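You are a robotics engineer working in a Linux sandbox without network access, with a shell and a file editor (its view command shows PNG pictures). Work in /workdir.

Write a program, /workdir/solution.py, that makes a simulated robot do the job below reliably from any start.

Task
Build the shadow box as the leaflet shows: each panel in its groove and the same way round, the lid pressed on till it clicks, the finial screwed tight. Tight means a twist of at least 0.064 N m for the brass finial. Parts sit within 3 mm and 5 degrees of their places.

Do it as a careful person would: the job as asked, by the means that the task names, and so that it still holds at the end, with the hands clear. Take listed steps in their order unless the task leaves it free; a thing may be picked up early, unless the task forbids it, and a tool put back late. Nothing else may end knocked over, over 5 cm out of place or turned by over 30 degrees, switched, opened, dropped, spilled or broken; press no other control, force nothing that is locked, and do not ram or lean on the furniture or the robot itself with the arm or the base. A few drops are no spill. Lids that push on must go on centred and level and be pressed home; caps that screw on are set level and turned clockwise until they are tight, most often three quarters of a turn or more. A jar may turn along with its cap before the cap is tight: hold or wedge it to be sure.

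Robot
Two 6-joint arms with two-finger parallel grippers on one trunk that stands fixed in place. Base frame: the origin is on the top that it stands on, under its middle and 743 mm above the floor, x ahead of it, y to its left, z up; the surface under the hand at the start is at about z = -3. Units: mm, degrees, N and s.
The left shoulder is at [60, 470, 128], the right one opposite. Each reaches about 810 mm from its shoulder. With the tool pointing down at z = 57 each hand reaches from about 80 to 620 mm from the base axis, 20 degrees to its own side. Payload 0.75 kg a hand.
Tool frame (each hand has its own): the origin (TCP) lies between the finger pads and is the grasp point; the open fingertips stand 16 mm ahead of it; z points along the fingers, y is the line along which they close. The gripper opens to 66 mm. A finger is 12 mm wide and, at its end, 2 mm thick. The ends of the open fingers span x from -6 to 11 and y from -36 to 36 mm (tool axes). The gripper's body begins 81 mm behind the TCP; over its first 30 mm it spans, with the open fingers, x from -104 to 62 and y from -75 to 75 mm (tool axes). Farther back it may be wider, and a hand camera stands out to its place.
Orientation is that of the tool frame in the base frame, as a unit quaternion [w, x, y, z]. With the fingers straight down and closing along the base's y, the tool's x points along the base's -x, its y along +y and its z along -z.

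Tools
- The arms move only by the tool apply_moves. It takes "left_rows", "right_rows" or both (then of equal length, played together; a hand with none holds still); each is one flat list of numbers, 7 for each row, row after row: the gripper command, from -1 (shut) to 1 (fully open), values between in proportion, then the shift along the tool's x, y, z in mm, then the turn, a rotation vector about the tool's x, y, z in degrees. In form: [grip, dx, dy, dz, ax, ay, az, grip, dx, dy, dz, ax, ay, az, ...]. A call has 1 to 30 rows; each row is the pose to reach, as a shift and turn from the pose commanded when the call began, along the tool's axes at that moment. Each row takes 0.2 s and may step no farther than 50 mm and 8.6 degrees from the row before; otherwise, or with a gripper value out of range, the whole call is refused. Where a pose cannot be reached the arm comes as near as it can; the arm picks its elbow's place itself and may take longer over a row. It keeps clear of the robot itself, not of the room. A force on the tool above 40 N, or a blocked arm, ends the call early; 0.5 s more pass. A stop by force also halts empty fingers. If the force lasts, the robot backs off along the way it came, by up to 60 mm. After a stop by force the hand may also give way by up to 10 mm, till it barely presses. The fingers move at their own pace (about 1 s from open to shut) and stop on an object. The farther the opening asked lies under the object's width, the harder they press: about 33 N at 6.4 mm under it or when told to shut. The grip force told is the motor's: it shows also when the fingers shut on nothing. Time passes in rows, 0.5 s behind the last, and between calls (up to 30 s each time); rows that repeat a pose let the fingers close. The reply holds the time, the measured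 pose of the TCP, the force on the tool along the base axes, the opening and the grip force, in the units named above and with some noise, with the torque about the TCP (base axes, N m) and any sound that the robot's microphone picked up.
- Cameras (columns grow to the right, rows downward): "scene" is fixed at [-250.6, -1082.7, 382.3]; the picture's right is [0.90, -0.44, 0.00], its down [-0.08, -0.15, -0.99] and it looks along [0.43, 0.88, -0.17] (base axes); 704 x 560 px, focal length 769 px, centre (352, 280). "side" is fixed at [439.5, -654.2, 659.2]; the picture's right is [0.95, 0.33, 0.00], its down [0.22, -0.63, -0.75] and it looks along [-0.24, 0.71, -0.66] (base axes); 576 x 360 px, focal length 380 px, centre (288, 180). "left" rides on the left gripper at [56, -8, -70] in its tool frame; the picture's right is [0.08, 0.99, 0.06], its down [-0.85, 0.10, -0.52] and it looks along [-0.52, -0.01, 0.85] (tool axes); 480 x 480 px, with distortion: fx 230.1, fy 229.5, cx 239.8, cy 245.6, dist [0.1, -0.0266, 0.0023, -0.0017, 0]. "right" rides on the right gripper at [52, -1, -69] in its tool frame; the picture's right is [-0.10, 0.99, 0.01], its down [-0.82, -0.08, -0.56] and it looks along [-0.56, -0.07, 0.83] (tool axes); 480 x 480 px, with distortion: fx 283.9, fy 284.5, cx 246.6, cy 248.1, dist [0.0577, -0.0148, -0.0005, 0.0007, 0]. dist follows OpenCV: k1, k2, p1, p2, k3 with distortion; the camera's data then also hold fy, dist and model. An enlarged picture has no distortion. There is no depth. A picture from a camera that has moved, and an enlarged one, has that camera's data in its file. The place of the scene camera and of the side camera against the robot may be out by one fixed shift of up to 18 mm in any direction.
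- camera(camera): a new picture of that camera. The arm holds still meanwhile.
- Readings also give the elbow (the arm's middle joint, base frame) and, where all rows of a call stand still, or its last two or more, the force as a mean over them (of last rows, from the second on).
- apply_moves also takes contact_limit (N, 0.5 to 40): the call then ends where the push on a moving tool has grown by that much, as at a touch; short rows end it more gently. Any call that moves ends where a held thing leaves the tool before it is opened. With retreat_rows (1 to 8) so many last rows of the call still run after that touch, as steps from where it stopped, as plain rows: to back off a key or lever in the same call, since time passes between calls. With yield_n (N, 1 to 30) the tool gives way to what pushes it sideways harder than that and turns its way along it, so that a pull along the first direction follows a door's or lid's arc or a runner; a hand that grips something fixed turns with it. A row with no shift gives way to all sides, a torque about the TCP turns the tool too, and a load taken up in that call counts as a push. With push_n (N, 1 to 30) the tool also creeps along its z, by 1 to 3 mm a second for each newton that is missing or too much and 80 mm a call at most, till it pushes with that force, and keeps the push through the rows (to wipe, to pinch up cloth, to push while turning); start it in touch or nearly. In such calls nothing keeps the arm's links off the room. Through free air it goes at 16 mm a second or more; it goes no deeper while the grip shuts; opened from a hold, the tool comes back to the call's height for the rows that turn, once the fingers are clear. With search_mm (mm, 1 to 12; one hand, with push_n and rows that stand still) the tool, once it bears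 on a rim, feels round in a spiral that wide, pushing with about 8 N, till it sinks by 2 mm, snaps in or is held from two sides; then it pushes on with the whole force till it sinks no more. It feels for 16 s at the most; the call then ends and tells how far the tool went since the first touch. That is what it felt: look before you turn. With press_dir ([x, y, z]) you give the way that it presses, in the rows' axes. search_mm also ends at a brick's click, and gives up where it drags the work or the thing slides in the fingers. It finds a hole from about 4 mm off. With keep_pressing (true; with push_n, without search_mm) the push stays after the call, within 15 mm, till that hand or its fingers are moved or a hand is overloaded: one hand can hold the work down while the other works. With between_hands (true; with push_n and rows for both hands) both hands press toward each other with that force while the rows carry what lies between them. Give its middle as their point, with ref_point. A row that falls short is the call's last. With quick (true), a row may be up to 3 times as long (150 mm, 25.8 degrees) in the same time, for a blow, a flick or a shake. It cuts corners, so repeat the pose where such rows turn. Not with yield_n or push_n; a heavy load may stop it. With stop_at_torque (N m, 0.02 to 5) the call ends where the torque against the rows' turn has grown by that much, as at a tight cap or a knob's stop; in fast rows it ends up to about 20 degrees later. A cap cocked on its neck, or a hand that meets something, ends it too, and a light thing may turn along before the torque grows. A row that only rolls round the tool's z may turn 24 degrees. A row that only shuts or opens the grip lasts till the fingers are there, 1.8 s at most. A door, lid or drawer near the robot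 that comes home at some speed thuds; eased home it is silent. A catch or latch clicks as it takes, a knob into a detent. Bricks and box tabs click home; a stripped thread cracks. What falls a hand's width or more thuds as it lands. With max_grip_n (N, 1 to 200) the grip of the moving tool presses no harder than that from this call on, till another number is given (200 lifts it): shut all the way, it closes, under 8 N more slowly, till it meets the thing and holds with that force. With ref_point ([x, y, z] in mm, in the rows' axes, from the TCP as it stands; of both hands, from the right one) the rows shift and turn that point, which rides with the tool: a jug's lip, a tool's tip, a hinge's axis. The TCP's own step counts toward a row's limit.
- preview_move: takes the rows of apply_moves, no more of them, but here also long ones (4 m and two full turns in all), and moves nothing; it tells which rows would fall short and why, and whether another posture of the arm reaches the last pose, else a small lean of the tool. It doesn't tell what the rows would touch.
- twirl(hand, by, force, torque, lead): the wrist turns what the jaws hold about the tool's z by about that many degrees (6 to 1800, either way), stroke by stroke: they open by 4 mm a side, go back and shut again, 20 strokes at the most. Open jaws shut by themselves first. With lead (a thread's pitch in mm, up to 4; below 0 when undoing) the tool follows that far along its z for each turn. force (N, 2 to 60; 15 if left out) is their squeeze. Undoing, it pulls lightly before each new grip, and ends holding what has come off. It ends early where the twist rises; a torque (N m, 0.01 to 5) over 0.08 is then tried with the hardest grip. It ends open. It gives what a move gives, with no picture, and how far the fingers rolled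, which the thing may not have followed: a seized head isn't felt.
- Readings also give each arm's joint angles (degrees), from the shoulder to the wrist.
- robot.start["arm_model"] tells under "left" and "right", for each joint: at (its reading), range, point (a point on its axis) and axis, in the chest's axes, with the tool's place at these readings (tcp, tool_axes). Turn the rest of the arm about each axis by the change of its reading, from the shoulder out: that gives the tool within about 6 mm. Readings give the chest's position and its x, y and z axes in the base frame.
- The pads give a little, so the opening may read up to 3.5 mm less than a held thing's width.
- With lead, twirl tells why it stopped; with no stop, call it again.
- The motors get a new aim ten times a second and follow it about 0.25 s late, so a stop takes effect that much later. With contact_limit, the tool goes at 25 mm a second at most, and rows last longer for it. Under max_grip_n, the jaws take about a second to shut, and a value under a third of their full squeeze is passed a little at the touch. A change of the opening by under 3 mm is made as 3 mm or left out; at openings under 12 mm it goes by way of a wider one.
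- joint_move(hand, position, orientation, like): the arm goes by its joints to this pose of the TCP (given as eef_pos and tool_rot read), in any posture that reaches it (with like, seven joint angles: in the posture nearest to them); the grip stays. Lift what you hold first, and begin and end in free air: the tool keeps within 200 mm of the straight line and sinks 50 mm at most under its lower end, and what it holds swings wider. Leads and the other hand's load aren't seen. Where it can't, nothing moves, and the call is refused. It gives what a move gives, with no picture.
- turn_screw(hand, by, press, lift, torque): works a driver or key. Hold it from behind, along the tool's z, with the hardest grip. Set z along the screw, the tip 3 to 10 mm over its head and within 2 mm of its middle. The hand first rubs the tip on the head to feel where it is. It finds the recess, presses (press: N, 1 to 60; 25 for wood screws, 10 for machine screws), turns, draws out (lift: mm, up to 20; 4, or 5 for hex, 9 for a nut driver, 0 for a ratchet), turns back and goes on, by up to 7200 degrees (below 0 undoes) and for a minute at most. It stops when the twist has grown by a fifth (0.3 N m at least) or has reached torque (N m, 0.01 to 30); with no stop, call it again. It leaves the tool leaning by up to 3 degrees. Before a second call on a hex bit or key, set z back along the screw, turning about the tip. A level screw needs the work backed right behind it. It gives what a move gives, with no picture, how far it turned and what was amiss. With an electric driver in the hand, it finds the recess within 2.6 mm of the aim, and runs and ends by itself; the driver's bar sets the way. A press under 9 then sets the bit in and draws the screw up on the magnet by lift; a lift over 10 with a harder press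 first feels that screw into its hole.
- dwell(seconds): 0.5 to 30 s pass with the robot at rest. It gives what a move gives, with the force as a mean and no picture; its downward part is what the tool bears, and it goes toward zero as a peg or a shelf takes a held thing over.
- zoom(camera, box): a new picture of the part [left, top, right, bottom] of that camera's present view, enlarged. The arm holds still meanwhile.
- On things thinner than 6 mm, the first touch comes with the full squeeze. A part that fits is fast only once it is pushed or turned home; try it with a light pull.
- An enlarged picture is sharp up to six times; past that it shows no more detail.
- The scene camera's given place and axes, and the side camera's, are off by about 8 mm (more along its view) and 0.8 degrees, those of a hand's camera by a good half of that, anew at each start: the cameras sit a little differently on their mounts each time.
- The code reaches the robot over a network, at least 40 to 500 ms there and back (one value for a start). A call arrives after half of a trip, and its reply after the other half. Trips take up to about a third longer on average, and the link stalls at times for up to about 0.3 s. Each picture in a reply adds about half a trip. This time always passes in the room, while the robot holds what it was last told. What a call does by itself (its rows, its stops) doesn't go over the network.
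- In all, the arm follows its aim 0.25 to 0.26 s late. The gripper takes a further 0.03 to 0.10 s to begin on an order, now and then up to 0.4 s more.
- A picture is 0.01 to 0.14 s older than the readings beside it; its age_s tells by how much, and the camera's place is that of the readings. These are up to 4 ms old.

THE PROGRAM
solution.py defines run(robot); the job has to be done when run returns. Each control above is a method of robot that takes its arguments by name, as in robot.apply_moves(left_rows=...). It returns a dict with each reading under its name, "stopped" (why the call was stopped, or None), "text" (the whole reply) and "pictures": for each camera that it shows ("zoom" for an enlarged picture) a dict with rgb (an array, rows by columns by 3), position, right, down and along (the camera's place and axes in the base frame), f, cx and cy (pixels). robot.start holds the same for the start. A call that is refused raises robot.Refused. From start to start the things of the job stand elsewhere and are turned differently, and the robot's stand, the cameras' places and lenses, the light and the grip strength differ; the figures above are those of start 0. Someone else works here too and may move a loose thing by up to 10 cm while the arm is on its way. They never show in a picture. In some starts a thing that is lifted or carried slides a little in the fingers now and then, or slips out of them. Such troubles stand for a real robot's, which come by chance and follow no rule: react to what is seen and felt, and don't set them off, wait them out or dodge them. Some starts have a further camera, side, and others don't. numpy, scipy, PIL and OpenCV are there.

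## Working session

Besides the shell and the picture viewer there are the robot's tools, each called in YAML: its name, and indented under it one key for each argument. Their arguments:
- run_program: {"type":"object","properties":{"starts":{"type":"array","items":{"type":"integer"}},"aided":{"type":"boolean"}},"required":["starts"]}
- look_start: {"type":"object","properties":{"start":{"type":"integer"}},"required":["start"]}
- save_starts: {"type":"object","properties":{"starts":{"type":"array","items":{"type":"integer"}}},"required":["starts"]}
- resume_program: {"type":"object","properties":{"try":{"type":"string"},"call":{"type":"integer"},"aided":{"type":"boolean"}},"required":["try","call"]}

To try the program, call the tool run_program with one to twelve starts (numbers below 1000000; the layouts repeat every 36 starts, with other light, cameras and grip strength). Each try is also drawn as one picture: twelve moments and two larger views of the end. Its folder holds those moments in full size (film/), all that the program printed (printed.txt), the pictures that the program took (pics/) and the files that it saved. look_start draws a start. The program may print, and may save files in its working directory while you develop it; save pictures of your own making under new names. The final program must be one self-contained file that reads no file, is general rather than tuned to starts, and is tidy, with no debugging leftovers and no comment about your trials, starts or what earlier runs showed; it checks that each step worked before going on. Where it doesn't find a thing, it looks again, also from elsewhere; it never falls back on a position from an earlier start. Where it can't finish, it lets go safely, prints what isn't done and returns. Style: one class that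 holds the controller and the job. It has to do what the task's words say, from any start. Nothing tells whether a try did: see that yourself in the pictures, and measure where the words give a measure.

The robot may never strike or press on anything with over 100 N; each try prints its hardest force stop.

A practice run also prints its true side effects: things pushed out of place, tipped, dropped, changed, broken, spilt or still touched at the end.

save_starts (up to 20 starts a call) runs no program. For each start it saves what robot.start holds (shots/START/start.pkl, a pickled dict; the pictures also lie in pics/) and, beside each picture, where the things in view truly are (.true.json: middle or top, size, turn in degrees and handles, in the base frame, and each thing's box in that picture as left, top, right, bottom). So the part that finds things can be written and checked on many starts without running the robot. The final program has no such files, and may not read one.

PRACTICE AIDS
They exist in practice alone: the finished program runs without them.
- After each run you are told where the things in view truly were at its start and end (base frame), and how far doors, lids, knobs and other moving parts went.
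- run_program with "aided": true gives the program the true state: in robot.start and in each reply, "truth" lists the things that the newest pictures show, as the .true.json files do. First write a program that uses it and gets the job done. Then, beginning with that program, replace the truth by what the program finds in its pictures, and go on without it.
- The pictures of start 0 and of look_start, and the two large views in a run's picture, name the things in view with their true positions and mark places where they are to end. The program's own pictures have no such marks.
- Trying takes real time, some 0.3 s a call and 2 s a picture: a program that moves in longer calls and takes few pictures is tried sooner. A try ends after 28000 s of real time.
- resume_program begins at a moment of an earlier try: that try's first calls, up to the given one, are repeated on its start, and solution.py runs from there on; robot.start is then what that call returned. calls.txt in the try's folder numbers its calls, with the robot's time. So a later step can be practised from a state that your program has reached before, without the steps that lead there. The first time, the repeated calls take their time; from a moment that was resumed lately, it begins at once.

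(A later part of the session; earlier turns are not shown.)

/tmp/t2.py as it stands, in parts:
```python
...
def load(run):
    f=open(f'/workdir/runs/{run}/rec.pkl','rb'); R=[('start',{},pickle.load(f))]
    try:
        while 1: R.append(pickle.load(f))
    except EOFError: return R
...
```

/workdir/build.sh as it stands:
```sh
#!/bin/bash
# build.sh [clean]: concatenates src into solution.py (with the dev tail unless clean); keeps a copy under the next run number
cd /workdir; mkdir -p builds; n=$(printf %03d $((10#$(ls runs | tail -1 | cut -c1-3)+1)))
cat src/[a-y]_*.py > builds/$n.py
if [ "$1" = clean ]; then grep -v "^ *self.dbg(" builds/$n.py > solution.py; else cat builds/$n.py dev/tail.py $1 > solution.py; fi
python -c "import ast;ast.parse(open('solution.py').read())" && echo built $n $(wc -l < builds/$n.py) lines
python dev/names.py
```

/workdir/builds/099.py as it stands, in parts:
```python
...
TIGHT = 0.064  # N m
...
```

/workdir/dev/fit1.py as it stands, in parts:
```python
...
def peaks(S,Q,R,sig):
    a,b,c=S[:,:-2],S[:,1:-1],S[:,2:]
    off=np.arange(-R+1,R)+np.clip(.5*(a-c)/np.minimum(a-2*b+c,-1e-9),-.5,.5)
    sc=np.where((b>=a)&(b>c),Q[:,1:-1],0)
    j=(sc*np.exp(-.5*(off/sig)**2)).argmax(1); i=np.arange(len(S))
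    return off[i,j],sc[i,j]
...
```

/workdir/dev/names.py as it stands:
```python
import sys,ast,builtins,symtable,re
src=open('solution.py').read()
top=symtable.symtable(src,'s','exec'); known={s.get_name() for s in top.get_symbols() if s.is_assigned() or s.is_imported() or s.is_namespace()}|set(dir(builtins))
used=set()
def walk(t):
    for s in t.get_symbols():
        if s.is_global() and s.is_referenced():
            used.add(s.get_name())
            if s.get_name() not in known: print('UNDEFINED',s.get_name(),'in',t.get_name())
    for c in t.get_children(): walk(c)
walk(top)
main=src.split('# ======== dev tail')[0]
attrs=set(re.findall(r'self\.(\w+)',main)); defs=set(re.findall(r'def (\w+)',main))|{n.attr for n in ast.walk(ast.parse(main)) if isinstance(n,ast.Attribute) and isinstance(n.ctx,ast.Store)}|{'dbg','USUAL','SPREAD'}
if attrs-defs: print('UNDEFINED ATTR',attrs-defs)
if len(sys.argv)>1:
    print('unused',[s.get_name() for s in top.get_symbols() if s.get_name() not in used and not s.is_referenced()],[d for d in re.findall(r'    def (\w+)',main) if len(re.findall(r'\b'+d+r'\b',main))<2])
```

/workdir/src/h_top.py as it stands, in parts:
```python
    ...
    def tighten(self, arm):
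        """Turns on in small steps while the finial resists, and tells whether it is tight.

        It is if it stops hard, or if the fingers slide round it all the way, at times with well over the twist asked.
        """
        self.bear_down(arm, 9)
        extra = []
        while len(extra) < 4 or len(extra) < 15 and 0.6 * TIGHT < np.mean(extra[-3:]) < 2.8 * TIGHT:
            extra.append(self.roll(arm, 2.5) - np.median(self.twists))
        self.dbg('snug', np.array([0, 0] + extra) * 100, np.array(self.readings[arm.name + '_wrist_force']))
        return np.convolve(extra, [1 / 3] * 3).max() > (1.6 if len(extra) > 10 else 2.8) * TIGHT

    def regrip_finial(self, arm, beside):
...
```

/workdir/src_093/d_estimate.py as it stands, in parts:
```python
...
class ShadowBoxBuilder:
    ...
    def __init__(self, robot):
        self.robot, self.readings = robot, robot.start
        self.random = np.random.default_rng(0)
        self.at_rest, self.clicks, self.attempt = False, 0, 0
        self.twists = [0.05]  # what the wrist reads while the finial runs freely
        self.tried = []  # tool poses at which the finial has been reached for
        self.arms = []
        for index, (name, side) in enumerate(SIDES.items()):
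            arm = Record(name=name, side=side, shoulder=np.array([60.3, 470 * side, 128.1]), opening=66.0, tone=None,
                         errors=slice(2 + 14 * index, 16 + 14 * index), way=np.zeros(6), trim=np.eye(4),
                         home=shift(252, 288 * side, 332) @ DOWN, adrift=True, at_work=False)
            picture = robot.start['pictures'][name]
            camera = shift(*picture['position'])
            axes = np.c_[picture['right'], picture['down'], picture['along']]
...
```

```bash
cd /workdir; cat > v/a2.py <<'E'
import pickle,sys,numpy as np
f=open(f'runs/{sys.argv[1]}/rec.pkl','rb'); pickle.load(f); n=int(sys.argv[2]); a,b=int(sys.argv[3]),int(sys.argv[4]); only=len(sys.argv)>5
while n<b:
    try: name,kw,o=pickle.load(f)
    except EOFError: break
    n+=1
    if n>=a and isinstance(o,dict):
        t={x['name']:x for x in o.get('truth') or []}
        if name=='zoom': print(n,*[(k[-6:],*[int(c) for c in t[k]['centre']],t[k]['yaw']) for k in ('gabled lid','brass finial') if k in t])
        elif not only: print(n,o['left_eef_pos'],o['left_joint angles'][-1],'F',o['left_wrist_force'],'T',o['left_wrist_torque'][2],o['left_opening'],o['left_gripper_force'])
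E
./py v/a2.py 099_start321 723 971 1031;  ./py v/a2.py 099_start321 723 1031 1300 z
```

```text
971 ('ed lid', 202, -4, 120, 178.0) ('finial', 202, -4, 152, -32.0)
972 [191.0, -10.7, 160.8] 156.5 F [0.7, -5.3, 2.2] T 0.0 34.5 0.0
973 [190.8, -10.4, 161.6] 156.6 F [1.4, -3.2, 1.2] T -0.04 34.5 0.0
974 [191.7, -10.6, 162.1] 156.8 F [1.3, -3.9, 1.1] T -0.04 34.5 0.0
975 [191.2, -10.6, 162.1] 156.8 F [1.1, -2.4, -0.4] T -0.02 17.4 20.9
976 [191.1, -10.6, 161.7] 156.9 F [-1.1, 1.7, 6.2] T -0.03 17.4 21.4
977 [191.1, -10.5, 161.6] 156.9 F [-0.2, 0.4, 5.7] T -0.05 17.4 20.8
978 [191.0, -10.5, 161.6] 156.9 F [-0.6, 1.2, 9.3] T -0.05 17.4 20.9
979 [191.7, -11.5, 161.3] 50.2 F [-0.6, -2.4, 7.9] T 0.08 17.4 21.0
980 [191.7, -11.7, 161.3] 50.1 F [-0.4, -3.0, 12.3] T -0.01 17.4 21.5
981 [191.0, -10.9, 159.4] -36.2 F [0.4, -0.2, 0.7] T -0.14 17.4 21.2
982 [191.0, -10.5, 159.7] -35.8 F [-0.3, -0.8, 0.7] T 0.03 17.4 21.0
983 [191.1, -11.0, 159.7] -35.8 F [-0.3, -0.1, -1.3] T -0.01 34.5 0.0
984 [191.4, -11.5, 172.0] -35.8 F [-1.1, 1.3, -1.5] T 0.02 34.5 0.1
985 [191.8, -13.0, 172.9] 89.1 F [1.0, -4.7, 0.9] T -0.08 34.5 0.1
986 [191.8, -13.0, 172.9] 89.1 F [1.3, -4.8, 1.1] T -0.03 34.5 0.1
987 ('ed lid', 202, -3, 120, 178.0) ('finial', 202, -3, 151, 145.0)
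988 [191.3, -11.6, 164.7] 89.2 F [1.5, -4.4, 1.3] T -0.03 34.5 0.1
989 [191.9, -11.5, 162.7] 88.8 F [1.3, -4.3, 0.9] T 0.04 34.5 0.0
990 [191.5, -10.0, 162.8] 88.8 F [-0.9, -1.0, 0.5] T 0.01 17.7 21.4
991 [191.5, -10.2, 162.6] 88.8 F [0.0, 0.6, 8.7] T 0.0 17.7 21.0
992 [191.5, -10.1, 162.5] 86.9 F [-1.1, 2.6, 4.0] T 0.17 17.7 21.4
993 [191.6, -10.0, 162.3] 84.3 F [-2.0, 2.0, 3.5] T 0.15 17.7 21.6
994 [191.7, -10.0, 162.1] 81.9 F [-1.4, 1.3, 3.7] T 0.18 17.7 21.3
995 [192.1, -10.0, 162.0] 79.1 F [-0.9, 1.1, 3.7] T 0.18 17.7 21.3
996 [192.3, -10.2, 161.9] 76.8 F [-1.0, -0.5, 5.1] T 0.14 17.7 20.8
997 [192.3, -10.1, 161.7] 74.4 F [-0.9, 2.2, 3.1] T 0.16 17.7 20.9
998 [192.4, -10.2, 161.6] 71.7 F [-0.4, -0.3, 3.1] T 0.14 17.7 20.6
999 [192.4, -10.3, 161.5] 69.3 F [0.2, 0.2, 2.8] T 0.08 17.7 21.1
1000 [192.4, -10.2, 161.4] 66.6 F [-1.5, 1.8, 2.7] T 0.14 17.7 20.9
1001 [192.3, -10.4, 161.4] 63.9 F [-0.3, 0.2, 2.8] T 0.12 17.4 20.8
1002 [192.5, -10.5, 161.4] 61.6 F [-1.2, -0.3, 1.5] T 0.07 17.4 21.1
1003 [192.5, -10.6, 161.5] 59.4 F [-0.3, 1.1, 2.5] T 0.12 17.4 21.0
1004 [192.6, -10.7, 161.4] 59.1 F [-1.1, 0.1, 10.4] T 0.07 17.4 21.0
1005 [191.7, -9.1, 155.7] -41.5 F [0.1, 0.7, -0.3] T -0.08 17.4 20.7
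1006 [191.3, -8.6, 155.8] -40.9 F [-0.6, 1.4, -0.1] T -0.05 17.7 20.6
1007 [191.4, -9.2, 155.9] -40.9 F [-0.1, 0.4, -1.3] T -0.01 33.6 0.1
1008 [191.3, -9.8, 167.7] -40.8 F [-1.0, 1.2, -0.7] T -0.02 33.6 0.1
1009 [191.1, -10.7, 169.1] 89.4 F [-0.7, 1.9, -1.5] T -0.04 33.6 0.0
1010 [191.1, -10.7, 169.1] 89.4 F [-0.9, 2.5, -1.3] T -0.03 33.6 0.0
1011 ('ed lid', 201, -2, 120, 178.0) ('finial', 201, -2, 151, 146.0)
1012 [191.7, -11.1, 165.7] 89.8 F [1.6, -4.7, 0.1] T 0.04 33.6 0.1
1013 [191.9, -11.0, 164.5] 88.9 F [1.5, -3.8, 0.9] T 0.08 33.6 0.1
1014 [191.8, -9.6, 162.2] 88.6 F [1.9, -3.9, 0.9] T 0.0 33.6 0.1
1015 [191.7, -9.3, 162.1] 88.6 F [0.9, -0.2, -0.8] T -0.02 17.7 21.0
1016 [191.5, -9.0, 161.6] 88.6 F [-0.1, 2.5, 4.6] T -0.02 17.7 21.0
1017 [191.5, -9.2, 161.4] 88.6 F [0.2, -0.6, 12.8] T -0.01 17.7 21.2
1018 [191.5, -9.1, 161.2] 86.7 F [-0.3, 0.7, 10.4] T 0.1 17.7 21.0
1019 [191.6, -9.2, 161.0] 84.2 F [-1.5, 1.5, 7.7] T 0.14 17.7 21.7
1020 [191.7, -9.3, 160.7] 81.7 F [0.3, -2.2, 8.5] T 0.14 17.7 20.9
1021 [191.7, -9.2, 160.4] 79.0 F [0.6, -0.4, 9.3] T 0.13 17.7 21.4
1022 [191.7, -9.2, 160.2] 76.9 F [0.2, -0.8, 6.3] T 0.08 18.0 20.2
1023 [191.6, -9.3, 160.0] 74.2 F [-0.2, -1.3, 5.3] T 0.09 17.7 21.0
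1024 [191.6, -9.3, 159.9] 73.7 F [0.2, 0.5, 8.8] T 0.04 17.7 21.7
1025 [192.4, -12.4, 155.8] 17.8 F [0.6, -3.0, 4.9] T -0.18 17.4 21.0
1026 [192.6, -11.2, 156.1] 18.2 F [-0.6, 1.9, -0.8] T 0.0 17.4 20.6
1027 [192.3, -11.4, 157.0] 18.2 F [-1.1, 2.6, -1.1] T -0.03 34.2 0.1
1028 [192.7, -12.3, 169.7] 18.2 F [-0.4, 0.4, -0.6] T -0.01 34.2 0.0
1029 [193.0, -12.4, 169.7] 89.5 F [-0.7, -1.0, 0.0] T -0.06 34.2 0.1
1030 [193.0, -12.4, 169.7] 89.5 F [-0.4, -0.8, -0.7] T -0.04 34.2 0.0
1031 ('ed lid', 201, -1, 120, 178.0) ('finial', 201, -1, 151, 147.0)
1031 ('ed lid', 201, -1, 120, 178.0) ('finial', 201, -1, 151, 147.0)
1048 ('ed lid', 201, -1, 120, 178.0) ('finial', 201, -1, 151, 146.0)
1071 ('ed lid', 202, -3, 120, 178.0) ('finial', 202, -3, 151, 146.0)
1090 ('ed lid', 202, -3, 120, 179.0) ('finial', 202, -3, 151, 147.0)
1112 ('ed lid', 202, -3, 120, 179.0) ('finial', 202, -3, 151, 147.0)
1131 ('ed lid', 200, 2, 120, 176.0) ('finial', 200, 2, 151, 144.0)
1154 ('ed lid', 200, 2, 120, 176.0) ('finial', 200, 2, 151, 144.0)
1181 ('ed lid', 200, 2, 120, 176.0) ('finial', 200, 2, 151, 144.0)
1189 ('ed lid', 200, 2, 120, 176.0) ('finial', 200, 2, 151, 144.0)
1193 ('ed lid', 200, 2, 120, 176.0) ('finial', 200, 2, 151, 144.0)
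1196 ('ed lid', 200, 2, 120, 176.0) ('finial', 200, 2, 151, 144.0)
1208 ('ed lid', 200, 4, 120, 176.0) ('finial', 200, 4, 151, 144.0)
1228 ('ed lid', 199, 7, 120, 176.0) ('finial', 199, 7, 151, 144.0)
1252 ('ed lid', 199, 7, 120, 176.0) ('finial', 199, 7, 151, 144.0)
1278 ('ed lid', 199, 7, 120, 176.0) ('finial', 199, 7, 151, 144.0)
1296 ('ed lid', 198, 7, 120, 177.0) ('finial', 198, 7, 151, 148.0)
```

```bash
cd /workdir; python - <<'E'
def rep(p,a,b):
    s=open(p).read(); assert s.count(a)==1,(p,a); open(p,'w').write(s.replace(a,b))
rep('src/h_top.py',"""        It is if it stops hard, or if the fingers slide round it all the way, at times with well over the twist asked.
""","""        It is if it stops hard, or if the fingers slide round it, at times with well over the twist asked: either all
        the way, or in three grips running.
""")
rep('src/h_top.py',"""        return np.convolve(extra, [1 / 3] * 3).max() > (1.6 if len(extra) > 10 else 2.8) * TIGHT
""","""        self.peaks.append(np.convolve(extra, [1 / 3] * 3).max())
        return (self.peaks[-1] > (1.6 if len(extra) > 10 else 2.8) * TIGHT
                or min(self.peaks[-3:]) > 0.6 * TIGHT and max(self.peaks) > 1.4 * TIGHT)
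""")
rep('src/d_estimate.py',"""        self.tried = []""","""        self.peaks = [0, 0]  # the most that it reads beyond that, in each grip that tightens the finial
        self.tried = []""")
E
./build.sh; cp -r src src_100; grep -h "snug" runs/0[7-9]*/log.txt | wc -l; cat > v/a3.py <<'E'
import pickle,glob,re,numpy as np
out=[]
for d in sorted(glob.glob('runs/090_*')+glob.glob('runs/096_*')):
    L=open(d+'/log.txt').read(); sn=re.findall(r'snug \[([^\]]*)\]',L)
    f=open(d+'/rec.pkl','rb'); pickle.load(f); g=[]
    for _ in range(220):
        o=pickle.load(f)[2]
        if isinstance(o,dict): g+=[o.get('left_gripper_force',0),o.get('right_gripper_force',0)]
    print(d[5:],'grip',round(max(g)),[round(np.convolve([float(v) for v in x.split()],[1/3]*3).max()) for x in sn])
E
./py v/a3.py
```

```text
built 100 2289 lines
77
090_start283 grip 34 [2, 19]
090_start289 grip 29 [14]
090_start290 grip 33 [20]
090_start291 grip 26 [15, 21]
090_start292 grip 34 [25]
090_start293 grip 27 [13]
090_start294 grip 28 [15]
090_start295 grip 34 [4, 22]
090_start296 grip 26 [17]
090_start297 grip 34 [19]
090_start298 grip 34 [22]
090_start299 grip 23 [17]
096_start317 grip 29 [16]
096_start320 grip 32 [19]
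096_start321 grip 22 [14]
096_start323 grip 34 [11, 20]
```

```bash
cd /workdir; ./build.sh clean; cp solution.py builds/clean_100.py; awk 'length>120' solution.py | wc -l; grep -n "dbg\|truth\|open(\|pickle" solution.py; diff builds/clean_094.py solution.py
```

```text
built 100 2289 lines
0
508a509
>         self.peaks = [0, 0]  # the most that it reads beyond that, in each grip that tightens the finial
1216c1217
<         lying = np.concatenate([rz(np.arange(0, 360, 30)) @ ry(tilt) for tilt in (90, 60)] + [[np.eye(4)]])
---
>         lying = np.concatenate([rz(np.arange(0, 360, 30)) @ ry(tilt) for tilt in (90, 60, 122)] + [[np.eye(4)]])
1473a1475,1481
>     def square(self, thing):
>         """A panel that is held by its faces can only lie flat between the fingers, whatever a picture suggested."""
>         if thing.name in PANELS and self.holder(thing) and abs(thing.spot.pose[1, 1]) > 0.95:
>             arm, pose = thing.spot.holder, thing.spot.pose
>             flat = nudge(pose, np.r_[0, -pose[1, 3], 0, np.cross(pose[:3, 1], (0, np.sign(pose[1, 1]), 0))])
>             self.suppose(thing, self.posture(arm).tool @ flat, (2, 0.5, 2), (0.4, 2, 0.4), arm)
> 
1476a1485
>             self.square(thing)
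1890c1899
<             self.suppose(panel, pose, (8, 1 + sway, 8), (sway, 5 + 2 * self.attempt, sway), arm)
---
>             self.suppose(panel, pose, (8, 1.2 * sway, 8), (sway, 5 + 2 * self.attempt, sway), arm)
1896a1906
>         self.square(panel)
2134c2144,2145
<         It is if it stops hard, or if the fingers slide round it all the way, at times with well over the twist asked.
---
>         It is if it stops hard, or if the fingers slide round it, at times with well over the twist asked: either all
>         the way, or in three grips running.
2140c2151,2153
<         return np.convolve(extra, [1 / 3] * 3).max() > (1.6 if len(extra) > 10 else 2.8) * TIGHT
---
>         self.peaks.append(np.convolve(extra, [1 / 3] * 3).max())
>         return (self.peaks[-1] > (1.6 if len(extra) > 10 else 2.8) * TIGHT
>                 or min(self.peaks[-3:]) > 0.6 * TIGHT and max(self.peaks) > 1.4 * TIGHT)
2181c2194
<         if self.finial_foot()[2] > 1 + self.attempt / 4:
---
>         if self.finial_foot()[2] > 1 + min(self.attempt / 4, 1.5):
2227c2240
<         for self.attempt in range(10):
---
>         for self.attempt in range(15):
```

run_program:
  starts: [324,325,326,327,328,329,330,331,332,333,334,335]

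```text
start 324: the program ran to its end; ended at 1853 s after 745 calls; force stops 0; side effects: none; picture: runs/100_start324/film.png
truly, at the start (base frame, mm): grooved case middle [210.0, -29.0, 51.0], turned -51.0 degrees; sky panel middle [403.0, -266.0, 48.0], turned 97.0 degrees; hills panel middle [280.0, 269.0, 48.0], turned -94.0 degrees; village panel middle [375.0, 262.0, 48.0], turned 86.0 degrees; forest panel middle [365.0, -270.0, 48.0], turned 97.0 degrees; stag panel middle [327.0, -275.0, 48.0], turned -83.0 degrees; clear pane middle [328.0, 266.0, 48.0], turned 86.0 degrees; gabled lid middle [275.0, -294.0, 37.0], turned 97.0 degrees; brass finial middle [155.0, 252.0, 6.0], turned 120.0 degrees; shadow box leaflet middle [540.0, 2.0, 129.0], turned -91.0 degrees; panel board middle [322.0, -275.0, 4.0], turned -83.0 degrees; slotted board middle [304.0, 267.0, 4.0], turned -94.0 degrees
truly, at the end (base frame, mm): grooved case middle [187.0, 6.0, 51.0], turned -179.0 degrees; sky panel middle [187.0, -20.0, 57.0], turned -179.0 degrees; hills panel middle [187.0, -10.0, 57.0], turned -179.0 degrees; village panel middle [187.0, 1.0, 57.0], turned -179.0 degrees; forest panel middle [187.0, 12.0, 57.0], turned -179.0 degrees; stag panel middle [187.0, 22.0, 57.0], turned -179.0 degrees; clear pane middle [186.0, 32.0, 57.0], turned -179.0 degrees; gabled lid middle [187.0, 6.0, 124.0], turned 1.0 degrees; brass finial middle [187.0, 6.0, 156.0], turned -64.0 degrees; slotted board middle [301.0, 269.0, 4.0], turned -94.0 degrees; panel board middle [320.0, -276.0, 4.0], turned -83.0 degrees
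press the lid on: the lid is not where it should be
The shadow box is built.

start 325: the program ran to its end; ended at 1445 s after 693 calls; force stops 0; side effects: none; picture: runs/100_start325/film.png
truly, at the start (base frame, mm): grooved case middle [233.0, 30.0, 52.0], turned -94.0 degrees; sky panel middle [350.0, 234.0, 49.0], turned -106.0 degrees; hills panel middle [306.0, 246.0, 49.0], turned -106.0 degrees; village panel middle [300.0, -273.0, 49.0], turned -95.0 degrees; forest panel middle [263.0, -270.0, 49.0], turned -95.0 degrees; stag panel middle [395.0, 222.0, 49.0], turned -105.0 degrees; clear pane middle [337.0, -276.0, 49.0], turned -95.0 degrees; gabled lid middle [176.0, -279.0, 37.0], turned -91.0 degrees; brass finial middle [193.0, 302.0, 8.0], turned -11.0 degrees; shadow box leaflet middle [519.0, -102.0, 131.0], turned -104.0 degrees; slotted board middle [328.0, 240.0, 6.0], turned -105.0 degrees; panel board middle [259.0, -269.0, 6.0], turned -95.0 degrees
truly, at the end (base frame, mm): grooved case middle [201.0, 3.0, 52.0], turned 0.0 degrees; sky panel middle [201.0, 28.0, 58.0], turned 0.0 degrees; hills panel middle [201.0, 19.0, 58.0], turned 0.0 degrees; village panel middle [201.0, 9.0, 58.0], turned 0.0 degrees; forest panel middle [200.0, -2.0, 58.0], turned 0.0 degrees; stag panel middle [201.0, -12.0, 58.0], turned 0.0 degrees; clear pane middle [200.0, -23.0, 58.0], turned 180.0 degrees; gabled lid middle [201.0, 3.0, 123.0], turned 0.0 degrees; brass finial middle [201.0, 3.0, 154.0], turned -59.0 degrees; panel board middle [257.0, -270.0, 6.0], turned -95.0 degrees; slotted board middle [325.0, 242.0, 6.0], turned -105.0 degrees; shadow box leaflet middle [519.0, -102.0, 131.0], turned -104.0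 degrees
press the lid on: stopped in row 9 (right hand): the held thing left the tool; the commanded pose is now the measured one
The shadow box is built.

start 326: the program ran to its end; ended at 1666 s after 769 calls; force stops 0; side effects: none; picture: runs/100_start326/film.png
truly, at the start (base frame, mm): grooved case middle [160.0, 20.0, 48.0], turned -82.0 degrees; sky panel middle [156.0, -214.0, 45.0], turned -94.0 degrees; hills panel middle [192.0, 299.0, 45.0], turned -68.0 degrees; village panel middle [231.0, -219.0, 45.0], turned 86.0 degrees; forest panel middle [149.0, 281.0, 45.0], turned -68.0 degrees; stag panel middle [105.0, 263.0, 45.0], turned 112.0 degrees; clear pane middle [194.0, -217.0, 45.0], turned -94.0 degrees; gabled lid middle [66.0, -216.0, 34.0], turned 6.0 degrees; brass finial middle [41.0, 306.0, 18.0], turned 68.0 degrees; four-hook tree half middle [290.0, -780.0, 94.0], turned -89.0 degrees; two-hook tree half middle [213.0, -761.0, 99.0], turned -89.0 degrees; tree board middle [252.0, -765.0, 2.0], turned -89.0 degrees; slotted board middle [127.0, 272.0, 2.0], turned -68.0 degrees; panel board middle [152.0, -214.0, 2.0], turned -94.0 degrees; shadow box leaflet middle [403.0, 128.0, 127.0], turned -96.0 degrees
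truly, at the end (base frame, mm): grooved case middle [169.0, -5.0, 48.0], turned 2.0 degrees; sky panel middle [168.0, 21.0, 54.0], turned 2.0 degrees; hills panel middle [168.0, 10.0, 54.0], turned 2.0 degrees; village panel middle [169.0, 0.0, 54.0], turned 2.0 degrees; forest panel middle [169.0, -10.0, 54.0], turned 2.0 degrees; stag panel middle [169.0, -21.0, 54.0], turned 2.0 degrees; clear pane middle [169.0, -31.0, 54.0], turned 2.0 degrees; gabled lid middle [169.0, -5.0, 120.0], turned 2.0 degrees; brass finial middle [169.0, -5.0, 152.0], turned -19.0 degrees; shadow box leaflet middle [403.0, 128.0, 127.0], turned -96.0 degrees; panel board middle [150.0, -216.0, 2.0], turned -94.0 degrees; slotted board middle [126.0, 274.0, 2.0], turned -67.0 degrees
fit the hills panel: the hills panel is not where it should be
The shadow box is built.

start 327: the program ran to its end; ended at 1482 s after 715 calls; force stops 0; side effects: none; picture: runs/100_start327/film.png
truly, at the start (base frame, mm): grooved case middle [299.0, 51.0, 57.0], turned -28.0 degrees; sky panel middle [393.0, -177.0, 53.0], turned 97.0 degrees; hills panel middle [309.0, -188.0, 53.0], turned 97.0 degrees; village panel middle [332.0, 306.0, 53.0], turned 98.0 degrees; forest panel middle [351.0, -182.0, 53.0], turned 97.0 degrees; stag panel middle [227.0, 291.0, 53.0], turned 98.0 degrees; clear pane middle [279.0, 298.0, 53.0], turned 98.0 degrees; gabled lid middle [239.0, -291.0, 37.0], turned -58.0 degrees; brass finial middle [93.0, 286.0, 7.0], turned -171.0 degrees; slotted board middle [253.0, 294.0, 5.0], turned -82.0 degrees; panel board middle [304.0, -188.0, 5.0], turned -83.0 degrees; shadow box leaflet middle [521.0, 50.0, 129.0], turned -86.0 degrees
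truly, at the end (base frame, mm): grooved case middle [185.0, -1.0, 57.0], turned 179.0 degrees; sky panel middle [184.0, -30.0, 63.0], turned 179.0 degrees; hills panel middle [184.0, -19.0, 63.0], turned 179.0 degrees; village panel middle [185.0, -7.0, 63.0], turned 179.0 degrees; forest panel middle [185.0, 5.0, 63.0], turned 179.0 degrees; stag panel middle [185.0, 16.0, 63.0], turned 179.0 degrees; clear pane middle [186.0, 28.0, 63.0], turned 179.0 degrees; gabled lid middle [185.0, -1.0, 138.0], turned 179.0 degrees; brass finial middle [185.0, -1.0, 174.0], turned 104.0 degrees; slotted board middle [250.0, 296.0, 5.0], turned -81.0 degrees; panel board middle [304.0, -188.0, 5.0], turned -83.0 degrees; shadow box leaflet middle [521.0, 50.0, 129.0], turned -86.0 degrees
find the case: the case was not seen well enough
The shadow box is built.

start 328: the program ran to its end; ended at 1892 s after 784 calls; force stops 0; side effects: none; picture: runs/100_start328/film.png
truly, at the start (base frame, mm): grooved case middle [226.0, -9.0, 52.0], turned 116.0 degrees; sky panel middle [308.0, -279.0, 49.0], turned 85.0 degrees; hills panel middle [233.0, -272.0, 49.0], turned 85.0 degrees; village panel middle [191.0, 264.0, 49.0], turned 54.0 degrees; forest panel middle [271.0, -275.0, 49.0], turned 85.0 degrees; stag panel middle [268.0, 210.0, 49.0], turned 54.0 degrees; clear pane middle [229.0, 237.0, 49.0], turned 54.0 degrees; gabled lid middle [152.0, -300.0, 37.0], turned -93.0 degrees; brass finial middle [116.0, 306.0, 12.0], turned 104.0 degrees; shadow box leaflet middle [482.0, 6.0, 131.0], turned -91.0 degrees; panel board middle [229.0, -272.0, 5.0], turned -95.0 degrees; slotted board middle [210.0, 251.0, 5.0], turned -126.0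 degrees
truly, at the end (base frame, mm): grooved case middle [211.0, 4.0, 52.0], turned -179.0 degrees; sky panel middle [211.0, -21.0, 58.0], turned -179.0 degrees; hills panel middle [212.0, -11.0, 58.0], turned -179.0 degrees; village panel middle [211.0, -1.0, 58.0], turned -179.0 degrees; forest panel middle [212.0, 9.0, 58.0], turned -179.0 degrees; stag panel middle [211.0, 19.0, 58.0], turned -179.0 degrees; clear pane middle [211.0, 29.0, 58.0], turned 1.0 degrees; gabled lid middle [211.0, 4.0, 124.0], turned -179.0 degrees; brass finial middle [211.0, 4.0, 155.0], turned 61.0 degrees; panel board middle [226.0, -273.0, 5.0], turned -95.0 degrees; slotted board middle [208.0, 254.0, 5.0], turned -125.0 degrees; shadow box leaflet middle [482.0, 6.0, 131.0], turned -91.0 degrees
set the finial on: the finial is no longer where it was
set the finial on: stopped in row 7 (left hand): the held thing left the tool; the commanded pose is now the measured one
The shadow box is built.

start 329: the program ran to its end; ended at 3022 s after 1239 calls; force stops 0; side effects: none; picture: runs/100_start329/film.png
truly, at the start (base frame, mm): grooved case middle [321.0, 47.0, 54.0], turned -68.0 degrees; sky panel middle [337.0, -286.0, 51.0], turned 60.0 degrees; hills panel middle [266.0, -245.0, 51.0], turned 60.0 degrees; village panel middle [322.0, 322.0, 51.0], turned 105.0 degrees; forest panel middle [372.0, 335.0, 51.0], turned -75.0 degrees; stag panel middle [421.0, 349.0, 51.0], turned 105.0 degrees; clear pane middle [302.0, -266.0, 51.0], turned -120.0 degrees; gabled lid middle [172.0, -200.0, 39.0], turned 57.0 degrees; brass finial middle [192.0, 337.0, 5.0], turned -147.0 degrees; shadow box leaflet middle [543.0, 8.0, 128.0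], turned -96.0 degrees; panel board middle [262.0, -242.0, 4.0], turned -120.0 degrees; slotted board middle [347.0, 329.0, 4.0], turned -75.0 degrees
truly, at the end (base frame, mm): grooved case middle [170.0, -11.0, 54.0], turned 178.0 degrees; sky panel middle [169.0, -40.0, 61.0], turned 178.0 degrees; hills panel middle [169.0, -28.0, 61.0], turned 178.0 degrees; village panel middle [169.0, -17.0, 61.0], turned 178.0 degrees; forest panel middle [170.0, -6.0, 61.0], turned 178.0 degrees; stag panel middle [171.0, 6.0, 61.0], turned 178.0 degrees; clear pane middle [171.0, 17.0, 61.0], turned -2.0 degrees; gabled lid middle [170.0, -11.0, 134.0], turned -2.0 degrees; brass finial middle [170.0, -11.0, 168.0], turned -18.0 degrees; panel board middle [262.0, -246.0, 4.0], turned -120.0 degrees; slotted board middle [346.0, 329.0, 4.0], turned -75.0 degrees
find the parts: the sky panel does not show in a slot
find the parts: the sky panel does not show in a slot
fit the sky panel: the sky panel is no longer where it was
fit the hills panel: the hills panel is no longer where it was
fit the clear pane: the clear pane is no longer where it was
fit the clear pane: stopped in row 9 (right hand): the held thing left the tool; the commanded pose is now the measured one
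set the finial on: stopped in row 5 (left hand): the held thing left the tool; the commanded pose is now the measured one
set the finial on: stopped in row 15 (left hand): the held thing left the tool; the commanded pose is now the measured one
The shadow box is built.

start 330: the program ran to its end; ended at 1422 s after 696 calls; force stops 0; side effects: none; picture: runs/100_start330/film.png
truly, at the start (base frame, mm): grooved case middle [190.0, 18.0, 49.0], turned -147.0 degrees; sky panel middle [256.0, -304.0, 46.0], turned 40.0 degrees; hills panel middle [208.0, -246.0, 46.0], turned 40.0 degrees; village panel middle [237.0, 239.0, 46.0], turned -91.0 degrees; forest panel middle [232.0, -275.0, 46.0], turned 40.0 degrees; stag panel middle [191.0, 240.0, 46.0], turned 89.0 degrees; clear pane middle [284.0, 238.0, 46.0], turned 89.0 degrees; gabled lid middle [179.0, -196.0, 36.0], turned 36.0 degrees; brass finial middle [63.0, 313.0, 5.0], turned 52.0 degrees; shadow box leaflet middle [464.0, 52.0, 129.0], turned -88.0 degrees; slotted board middle [214.0, 239.0, 4.0], turned -91.0 degrees; panel board middle [205.0, -243.0, 4.0], turned -140.0 degrees
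truly, at the end (base frame, mm): grooved case middle [200.0, 0.0, 49.0], turned -180.0 degrees; sky panel middle [200.0, -26.0, 55.0], turned -180.0 degrees; hills panel middle [200.0, -16.0, 55.0], turned -180.0 degrees; village panel middle [200.0, -5.0, 55.0], turned -180.0 degrees; forest panel middle [200.0, 5.0, 55.0], turned -180.0 degrees; stag panel middle [200.0, 15.0, 55.0], turned -180.0 degrees; clear pane middle [200.0, 25.0, 55.0], turned -180.0 degrees; gabled lid middle [200.0, 0.0, 121.0], turned 0.0 degrees; brass finial middle [200.0, 0.0, 152.0], turned 3.0 degrees; panel board middle [202.0, -244.0, 4.0], turned -141.0 degrees; slotted board middle [213.0, 242.0, 4.0], turned -91.0 degrees; shadow box leaflet middle [464.0, 52.0, 129.0], turned -88.0 degrees
The shadow box is built.

start 331: the program ran to its end; ended at 1374 s after 671 calls; force stops 0; side effects: none; picture: runs/100_start331/film.png
truly, at the start (base frame, mm): grooved case middle [239.0, 14.0, 59.0], turned -96.0 degrees; sky panel middle [240.0, -243.0, 56.0], turned -85.0 degrees; hills panel middle [282.0, -239.0, 56.0], turned 95.0 degrees; village panel middle [270.0, 252.0, 56.0], turned 87.0 degrees; forest panel middle [197.0, -246.0, 56.0], turned -85.0 degrees; stag panel middle [164.0, 258.0, 56.0], turned 87.0 degrees; clear pane middle [217.0, 255.0, 56.0], turned 87.0 degrees; gabled lid middle [132.0, -261.0, 44.0], turned 98.0 degrees; brass finial middle [31.0, 236.0, 9.0], turned 136.0 degrees; shadow box leaflet middle [463.0, 43.0, 131.0], turned -93.0 degrees; panel board middle [192.0, -246.0, 7.0], turned -85.0 degrees; slotted board middle [190.0, 256.0, 7.0], turned -93.0 degrees
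truly, at the end (base frame, mm): grooved case middle [199.0, 1.0, 59.0], turned -180.0 degrees; sky panel middle [199.0, -28.0, 66.0], turned -180.0 degrees; hills panel middle [198.0, -17.0, 66.0], turned -180.0 degrees; village panel middle [199.0, -5.0, 66.0], turned -180.0 degrees; forest panel middle [199.0, 7.0, 66.0], turned -180.0 degrees; stag panel middle [199.0, 19.0, 66.0], turned -180.0 degrees; clear pane middle [199.0, 31.0, 66.0], turned 0.0 degrees; gabled lid middle [199.0, 1.0, 141.0], turned 0.0 degrees; brass finial middle [199.0, 1.0, 177.0], turned 169.0 degrees; slotted board middle [190.0, 257.0, 7.0], turned -93.0 degrees; panel board middle [192.0, -247.0, 7.0], turned -85.0 degrees; shadow box leaflet middle [463.0, 43.0, 131.0], turned -93.0 degrees
The shadow box is built.

start 332: the program ran to its end; ended at 1542 s after 643 calls; force stops 0; side effects: none; picture: runs/100_start332/film.png
truly, at the start (base frame, mm): grooved case middle [282.0, -1.0, 52.0], turned 17.0 degrees; sky panel middle [324.0, 246.0, 49.0], turned -104.0 degrees; hills panel middle [363.0, 237.0, 49.0], turned -104.0 degrees; village panel middle [178.0, -252.0, 49.0], turned -99.0 degrees; forest panel middle [285.0, 256.0, 49.0], turned -104.0 degrees; stag panel middle [278.0, -268.0, 49.0], turned -99.0 degrees; clear pane middle [228.0, -260.0, 49.0], turned -99.0 degrees; gabled lid middle [425.0, 221.0, 37.0], turned -104.0 degrees; brass finial middle [230.0, 280.0, 5.0], turned -164.0 degrees; panel board middle [368.0, 235.0, 3.0], turned 76.0 degrees; shadow box leaflet middle [520.0, -167.0, 127.0], turned -102.0 degrees; slotted board middle [253.0, -264.0, 3.0], turned 81.0 degrees
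truly, at the end (base frame, mm): grooved case middle [192.0, 1.0, 52.0], turned 0.0 degrees; sky panel middle [192.0, 29.0, 59.0], turned 0.0 degrees; hills panel middle [192.0, 18.0, 59.0], turned 1.0 degrees; village panel middle [192.0, 7.0, 59.0], turned 0.0 degrees; forest panel middle [193.0, -5.0, 59.0], turned 0.0 degrees; stag panel middle [192.0, -15.0, 59.0], turned 0.0 degrees; clear pane middle [193.0, -27.0, 59.0], turned 1.0 degrees; gabled lid middle [192.0, 1.0, 130.0], turned 0.0 degrees; brass finial middle [192.0, 1.0, 164.0], turned -14.0 degrees; slotted board middle [252.0, -265.0, 3.0], turned 81.0 degrees; panel board middle [367.0, 236.0, 3.0], turned 77.0 degrees; shadow box leaflet middle [520.0, -167.0, 127.0], turned -102.0 degrees
The shadow box is built.

start 333: the program ran to its end; ended at 1631 s after 710 calls; force stops 0; side effects: none; picture: runs/100_start333/film.png
truly, at the start (base frame, mm): grooved case middle [359.0, -19.0, 47.0], turned -92.0 degrees; sky panel middle [393.0, -258.0, 44.0], turned 82.0 degrees; hills panel middle [320.0, -248.0, 44.0], turned -98.0 degrees; village panel middle [462.0, 255.0, 44.0], turned 82.0 degrees; forest panel middle [357.0, -253.0, 44.0], turned 82.0 degrees; stag panel middle [370.0, 268.0, 44.0], turned 82.0 degrees; clear pane middle [416.0, 261.0, 44.0], turned 82.0 degrees; gabled lid middle [227.0, -315.0, 30.0], turned -104.0 degrees; brass finial middle [262.0, 337.0, 3.0], turned -17.0 degrees; slotted board middle [393.0, 265.0, 2.0], turned -98.0 degrees; panel board middle [315.0, -247.0, 2.0], turned -98.0 degrees; shadow box leaflet middle [596.0, -38.0, 127.0], turned -96.0 degrees
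truly, at the end (base frame, mm): grooved case middle [201.0, 7.0, 47.0], turned -179.0 degrees; sky panel middle [201.0, -19.0, 53.0], turned -179.0 degrees; hills panel middle [201.0, -8.0, 53.0], turned -179.0 degrees; village panel middle [201.0, 2.0, 53.0], turned -179.0 degrees; forest panel middle [200.0, 12.0, 53.0], turned -179.0 degrees; stag panel middle [200.0, 22.0, 53.0], turned -179.0 degrees; clear pane middle [200.0, 32.0, 53.0], turned 1.0 degrees; gabled lid middle [201.0, 7.0, 118.0], turned -179.0 degrees; brass finial middle [201.0, 7.0, 150.0], turned 170.0 degrees; panel board middle [313.0, -248.0, 2.0], turned -98.0 degrees; slotted board middle [388.0, 267.0, 2.0], turned -99.0 degrees
The shadow box is built.

start 334: the program ran to its end; ended at 1452 s after 670 calls; force stops 0; side effects: none; picture: runs/100_start334/film.png
truly, at the start (base frame, mm): grooved case middle [157.0, 38.0, 53.0], turned -104.0 degrees; sky panel middle [144.0, 275.0, 50.0], turned 105.0 degrees; hills panel middle [224.0, -233.0, 50.0], turned 88.0 degrees; village panel middle [262.0, -235.0, 50.0], turned -92.0 degrees; forest panel middle [191.0, 287.0, 50.0], turned -75.0 degrees; stag panel middle [237.0, 299.0, 50.0], turned 105.0 degrees; clear pane middle [301.0, -236.0, 50.0], turned 88.0 degrees; gabled lid middle [126.0, -273.0, 39.0], turned -136.0 degrees; brass finial middle [87.0, 268.0, 28.0], turned -19.0 degrees; shadow box leaflet middle [459.0, 14.0, 131.0], turned -80.0 degrees; panel board middle [219.0, -233.0, 6.0], turned -92.0 degrees; slotted board middle [167.0, 281.0, 6.0], turned -75.0 degrees
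truly, at the end (base frame, mm): grooved case middle [197.0, 5.0, 53.0], turned 0.0 degrees; sky panel middle [196.0, 31.0, 59.0], turned 0.0 degrees; hills panel middle [196.0, 21.0, 59.0], turned 0.0 degrees; village panel middle [196.0, 10.0, 59.0], turned 0.0 degrees; forest panel middle [197.0, 0.0, 59.0], turned 0.0 degrees; stag panel middle [196.0, -11.0, 59.0], turned 0.0 degrees; clear pane middle [196.0, -21.0, 59.0], turned 0.0 degrees; gabled lid middle [197.0, 5.0, 126.0], turned 180.0 degrees; brass finial middle [197.0, 5.0, 159.0], turned 91.0 degrees; panel board middle [219.0, -233.0, 6.0], turned -92.0 degrees; slotted board middle [169.0, 279.0, 6.0], turned -75.0 degrees; shadow box leaflet middle [459.0, 14.0, 131.0], turned -80.0 degrees
The shadow box is built.

start 335: the program ran to its end; ended at 1836 s after 813 calls; force stops 0; side effects: none; picture: runs/100_start335/film.png
truly, at the start (base frame, mm): grooved case middle [167.0, 10.0, 60.0], turned 170.0 degrees; sky panel middle [214.0, -289.0, 57.0], turned 76.0 degrees; hills panel middle [132.0, -268.0, 57.0], turned 76.0 degrees; village panel middle [277.0, 253.0, 57.0], turned 86.0 degrees; forest panel middle [173.0, -279.0, 57.0], turned 76.0 degrees; stag panel middle [171.0, 261.0, 57.0], turned -95.0 degrees; clear pane middle [224.0, 257.0, 57.0], turned 86.0 degrees; gabled lid middle [29.0, -223.0, 45.0], turned 102.0 degrees; brass finial middle [12.0, 243.0, 10.0], turned -167.0 degrees; shadow box leaflet middle [413.0, -22.0, 132.0], turned -93.0 degrees; panel board middle [127.0, -267.0, 8.0], turned -104.0 degrees; slotted board middle [197.0, 259.0, 8.0], turned -94.0 degrees
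truly, at the end (base frame, mm): grooved case middle [182.0, -5.0, 60.0], turned 179.0 degrees; sky panel middle [182.0, -34.0, 67.0], turned 179.0 degrees; hills panel middle [182.0, -22.0, 67.0], turned 179.0 degrees; village panel middle [183.0, -11.0, 67.0], turned 179.0 degrees; forest panel middle [182.0, 1.0, 67.0], turned 179.0 degrees; stag panel middle [182.0, 12.0, 67.0], turned 179.0 degrees; clear pane middle [182.0, 24.0, 67.0], turned 179.0 degrees; gabled lid middle [182.0, -5.0, 142.0], turned -1.0 degrees; brass finial middle [182.0, -5.0, 177.0], turned 34.0 degrees; slotted board middle [197.0, 260.0, 8.0], turned -94.0 degrees; panel board middle [127.0, -268.0, 8.0], turned -104.0 degrees; shadow box leaflet middle [413.0, -22.0, 132.0], turned -93.0 degrees
bring the case within reach: stopped in row 7 (left hand): the held thing left the tool; the commanded pose is now the measured one
fit the forest panel: stopped in row 10 (right hand): the held thing left the tool; the commanded pose is now the measured one
The shadow box is built.
```

View /workdir/runs/100_start329/film.png

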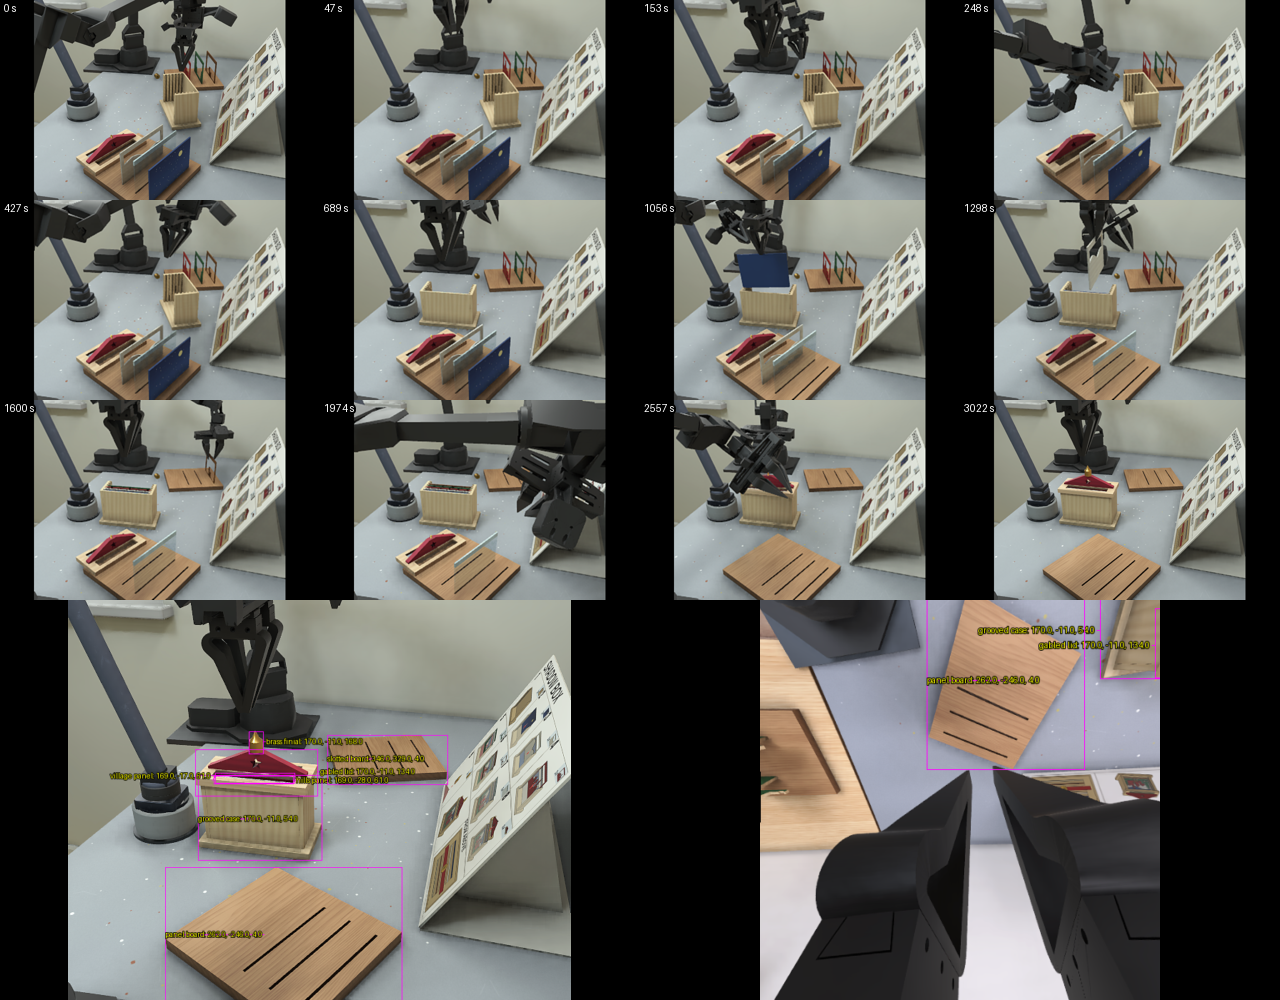

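```bash
cd /workdir; cmp solution.py builds/clean_100.py && cmp solution.py runs/100_start335/solution.py && echo same; grep -c "^class " solution.py; grep -n "print(\|^import\|^from" solution.py; grep -n "#" solution.py | grep -v "# ---" | grep -in "trial\|run \|runs\|earlier\|test\|todo\|debug"
```

```text
same
1
10:import itertools
11:from functools import lru_cache, partial
12:from types import SimpleNamespace as Record
14:import cv2
15:import numpy as np
16:from numpy.linalg import inv, norm
17:from scipy import ndimage
18:from scipy.linalg import block_diag
19:from scipy.optimize import linear_sum_assignment
20:from scipy.spatial import ConvexHull
21:from scipy.spatial.transform import Rotation
2247:                print(f'{task}: {trouble}')
2260:        print('Not done: ' + ', '.join(step[0] for step in steps) if steps else 'The shadow box is built.')
19:508:        self.twists = [0.05]  # what the wrist reads while the finial runs freely
```

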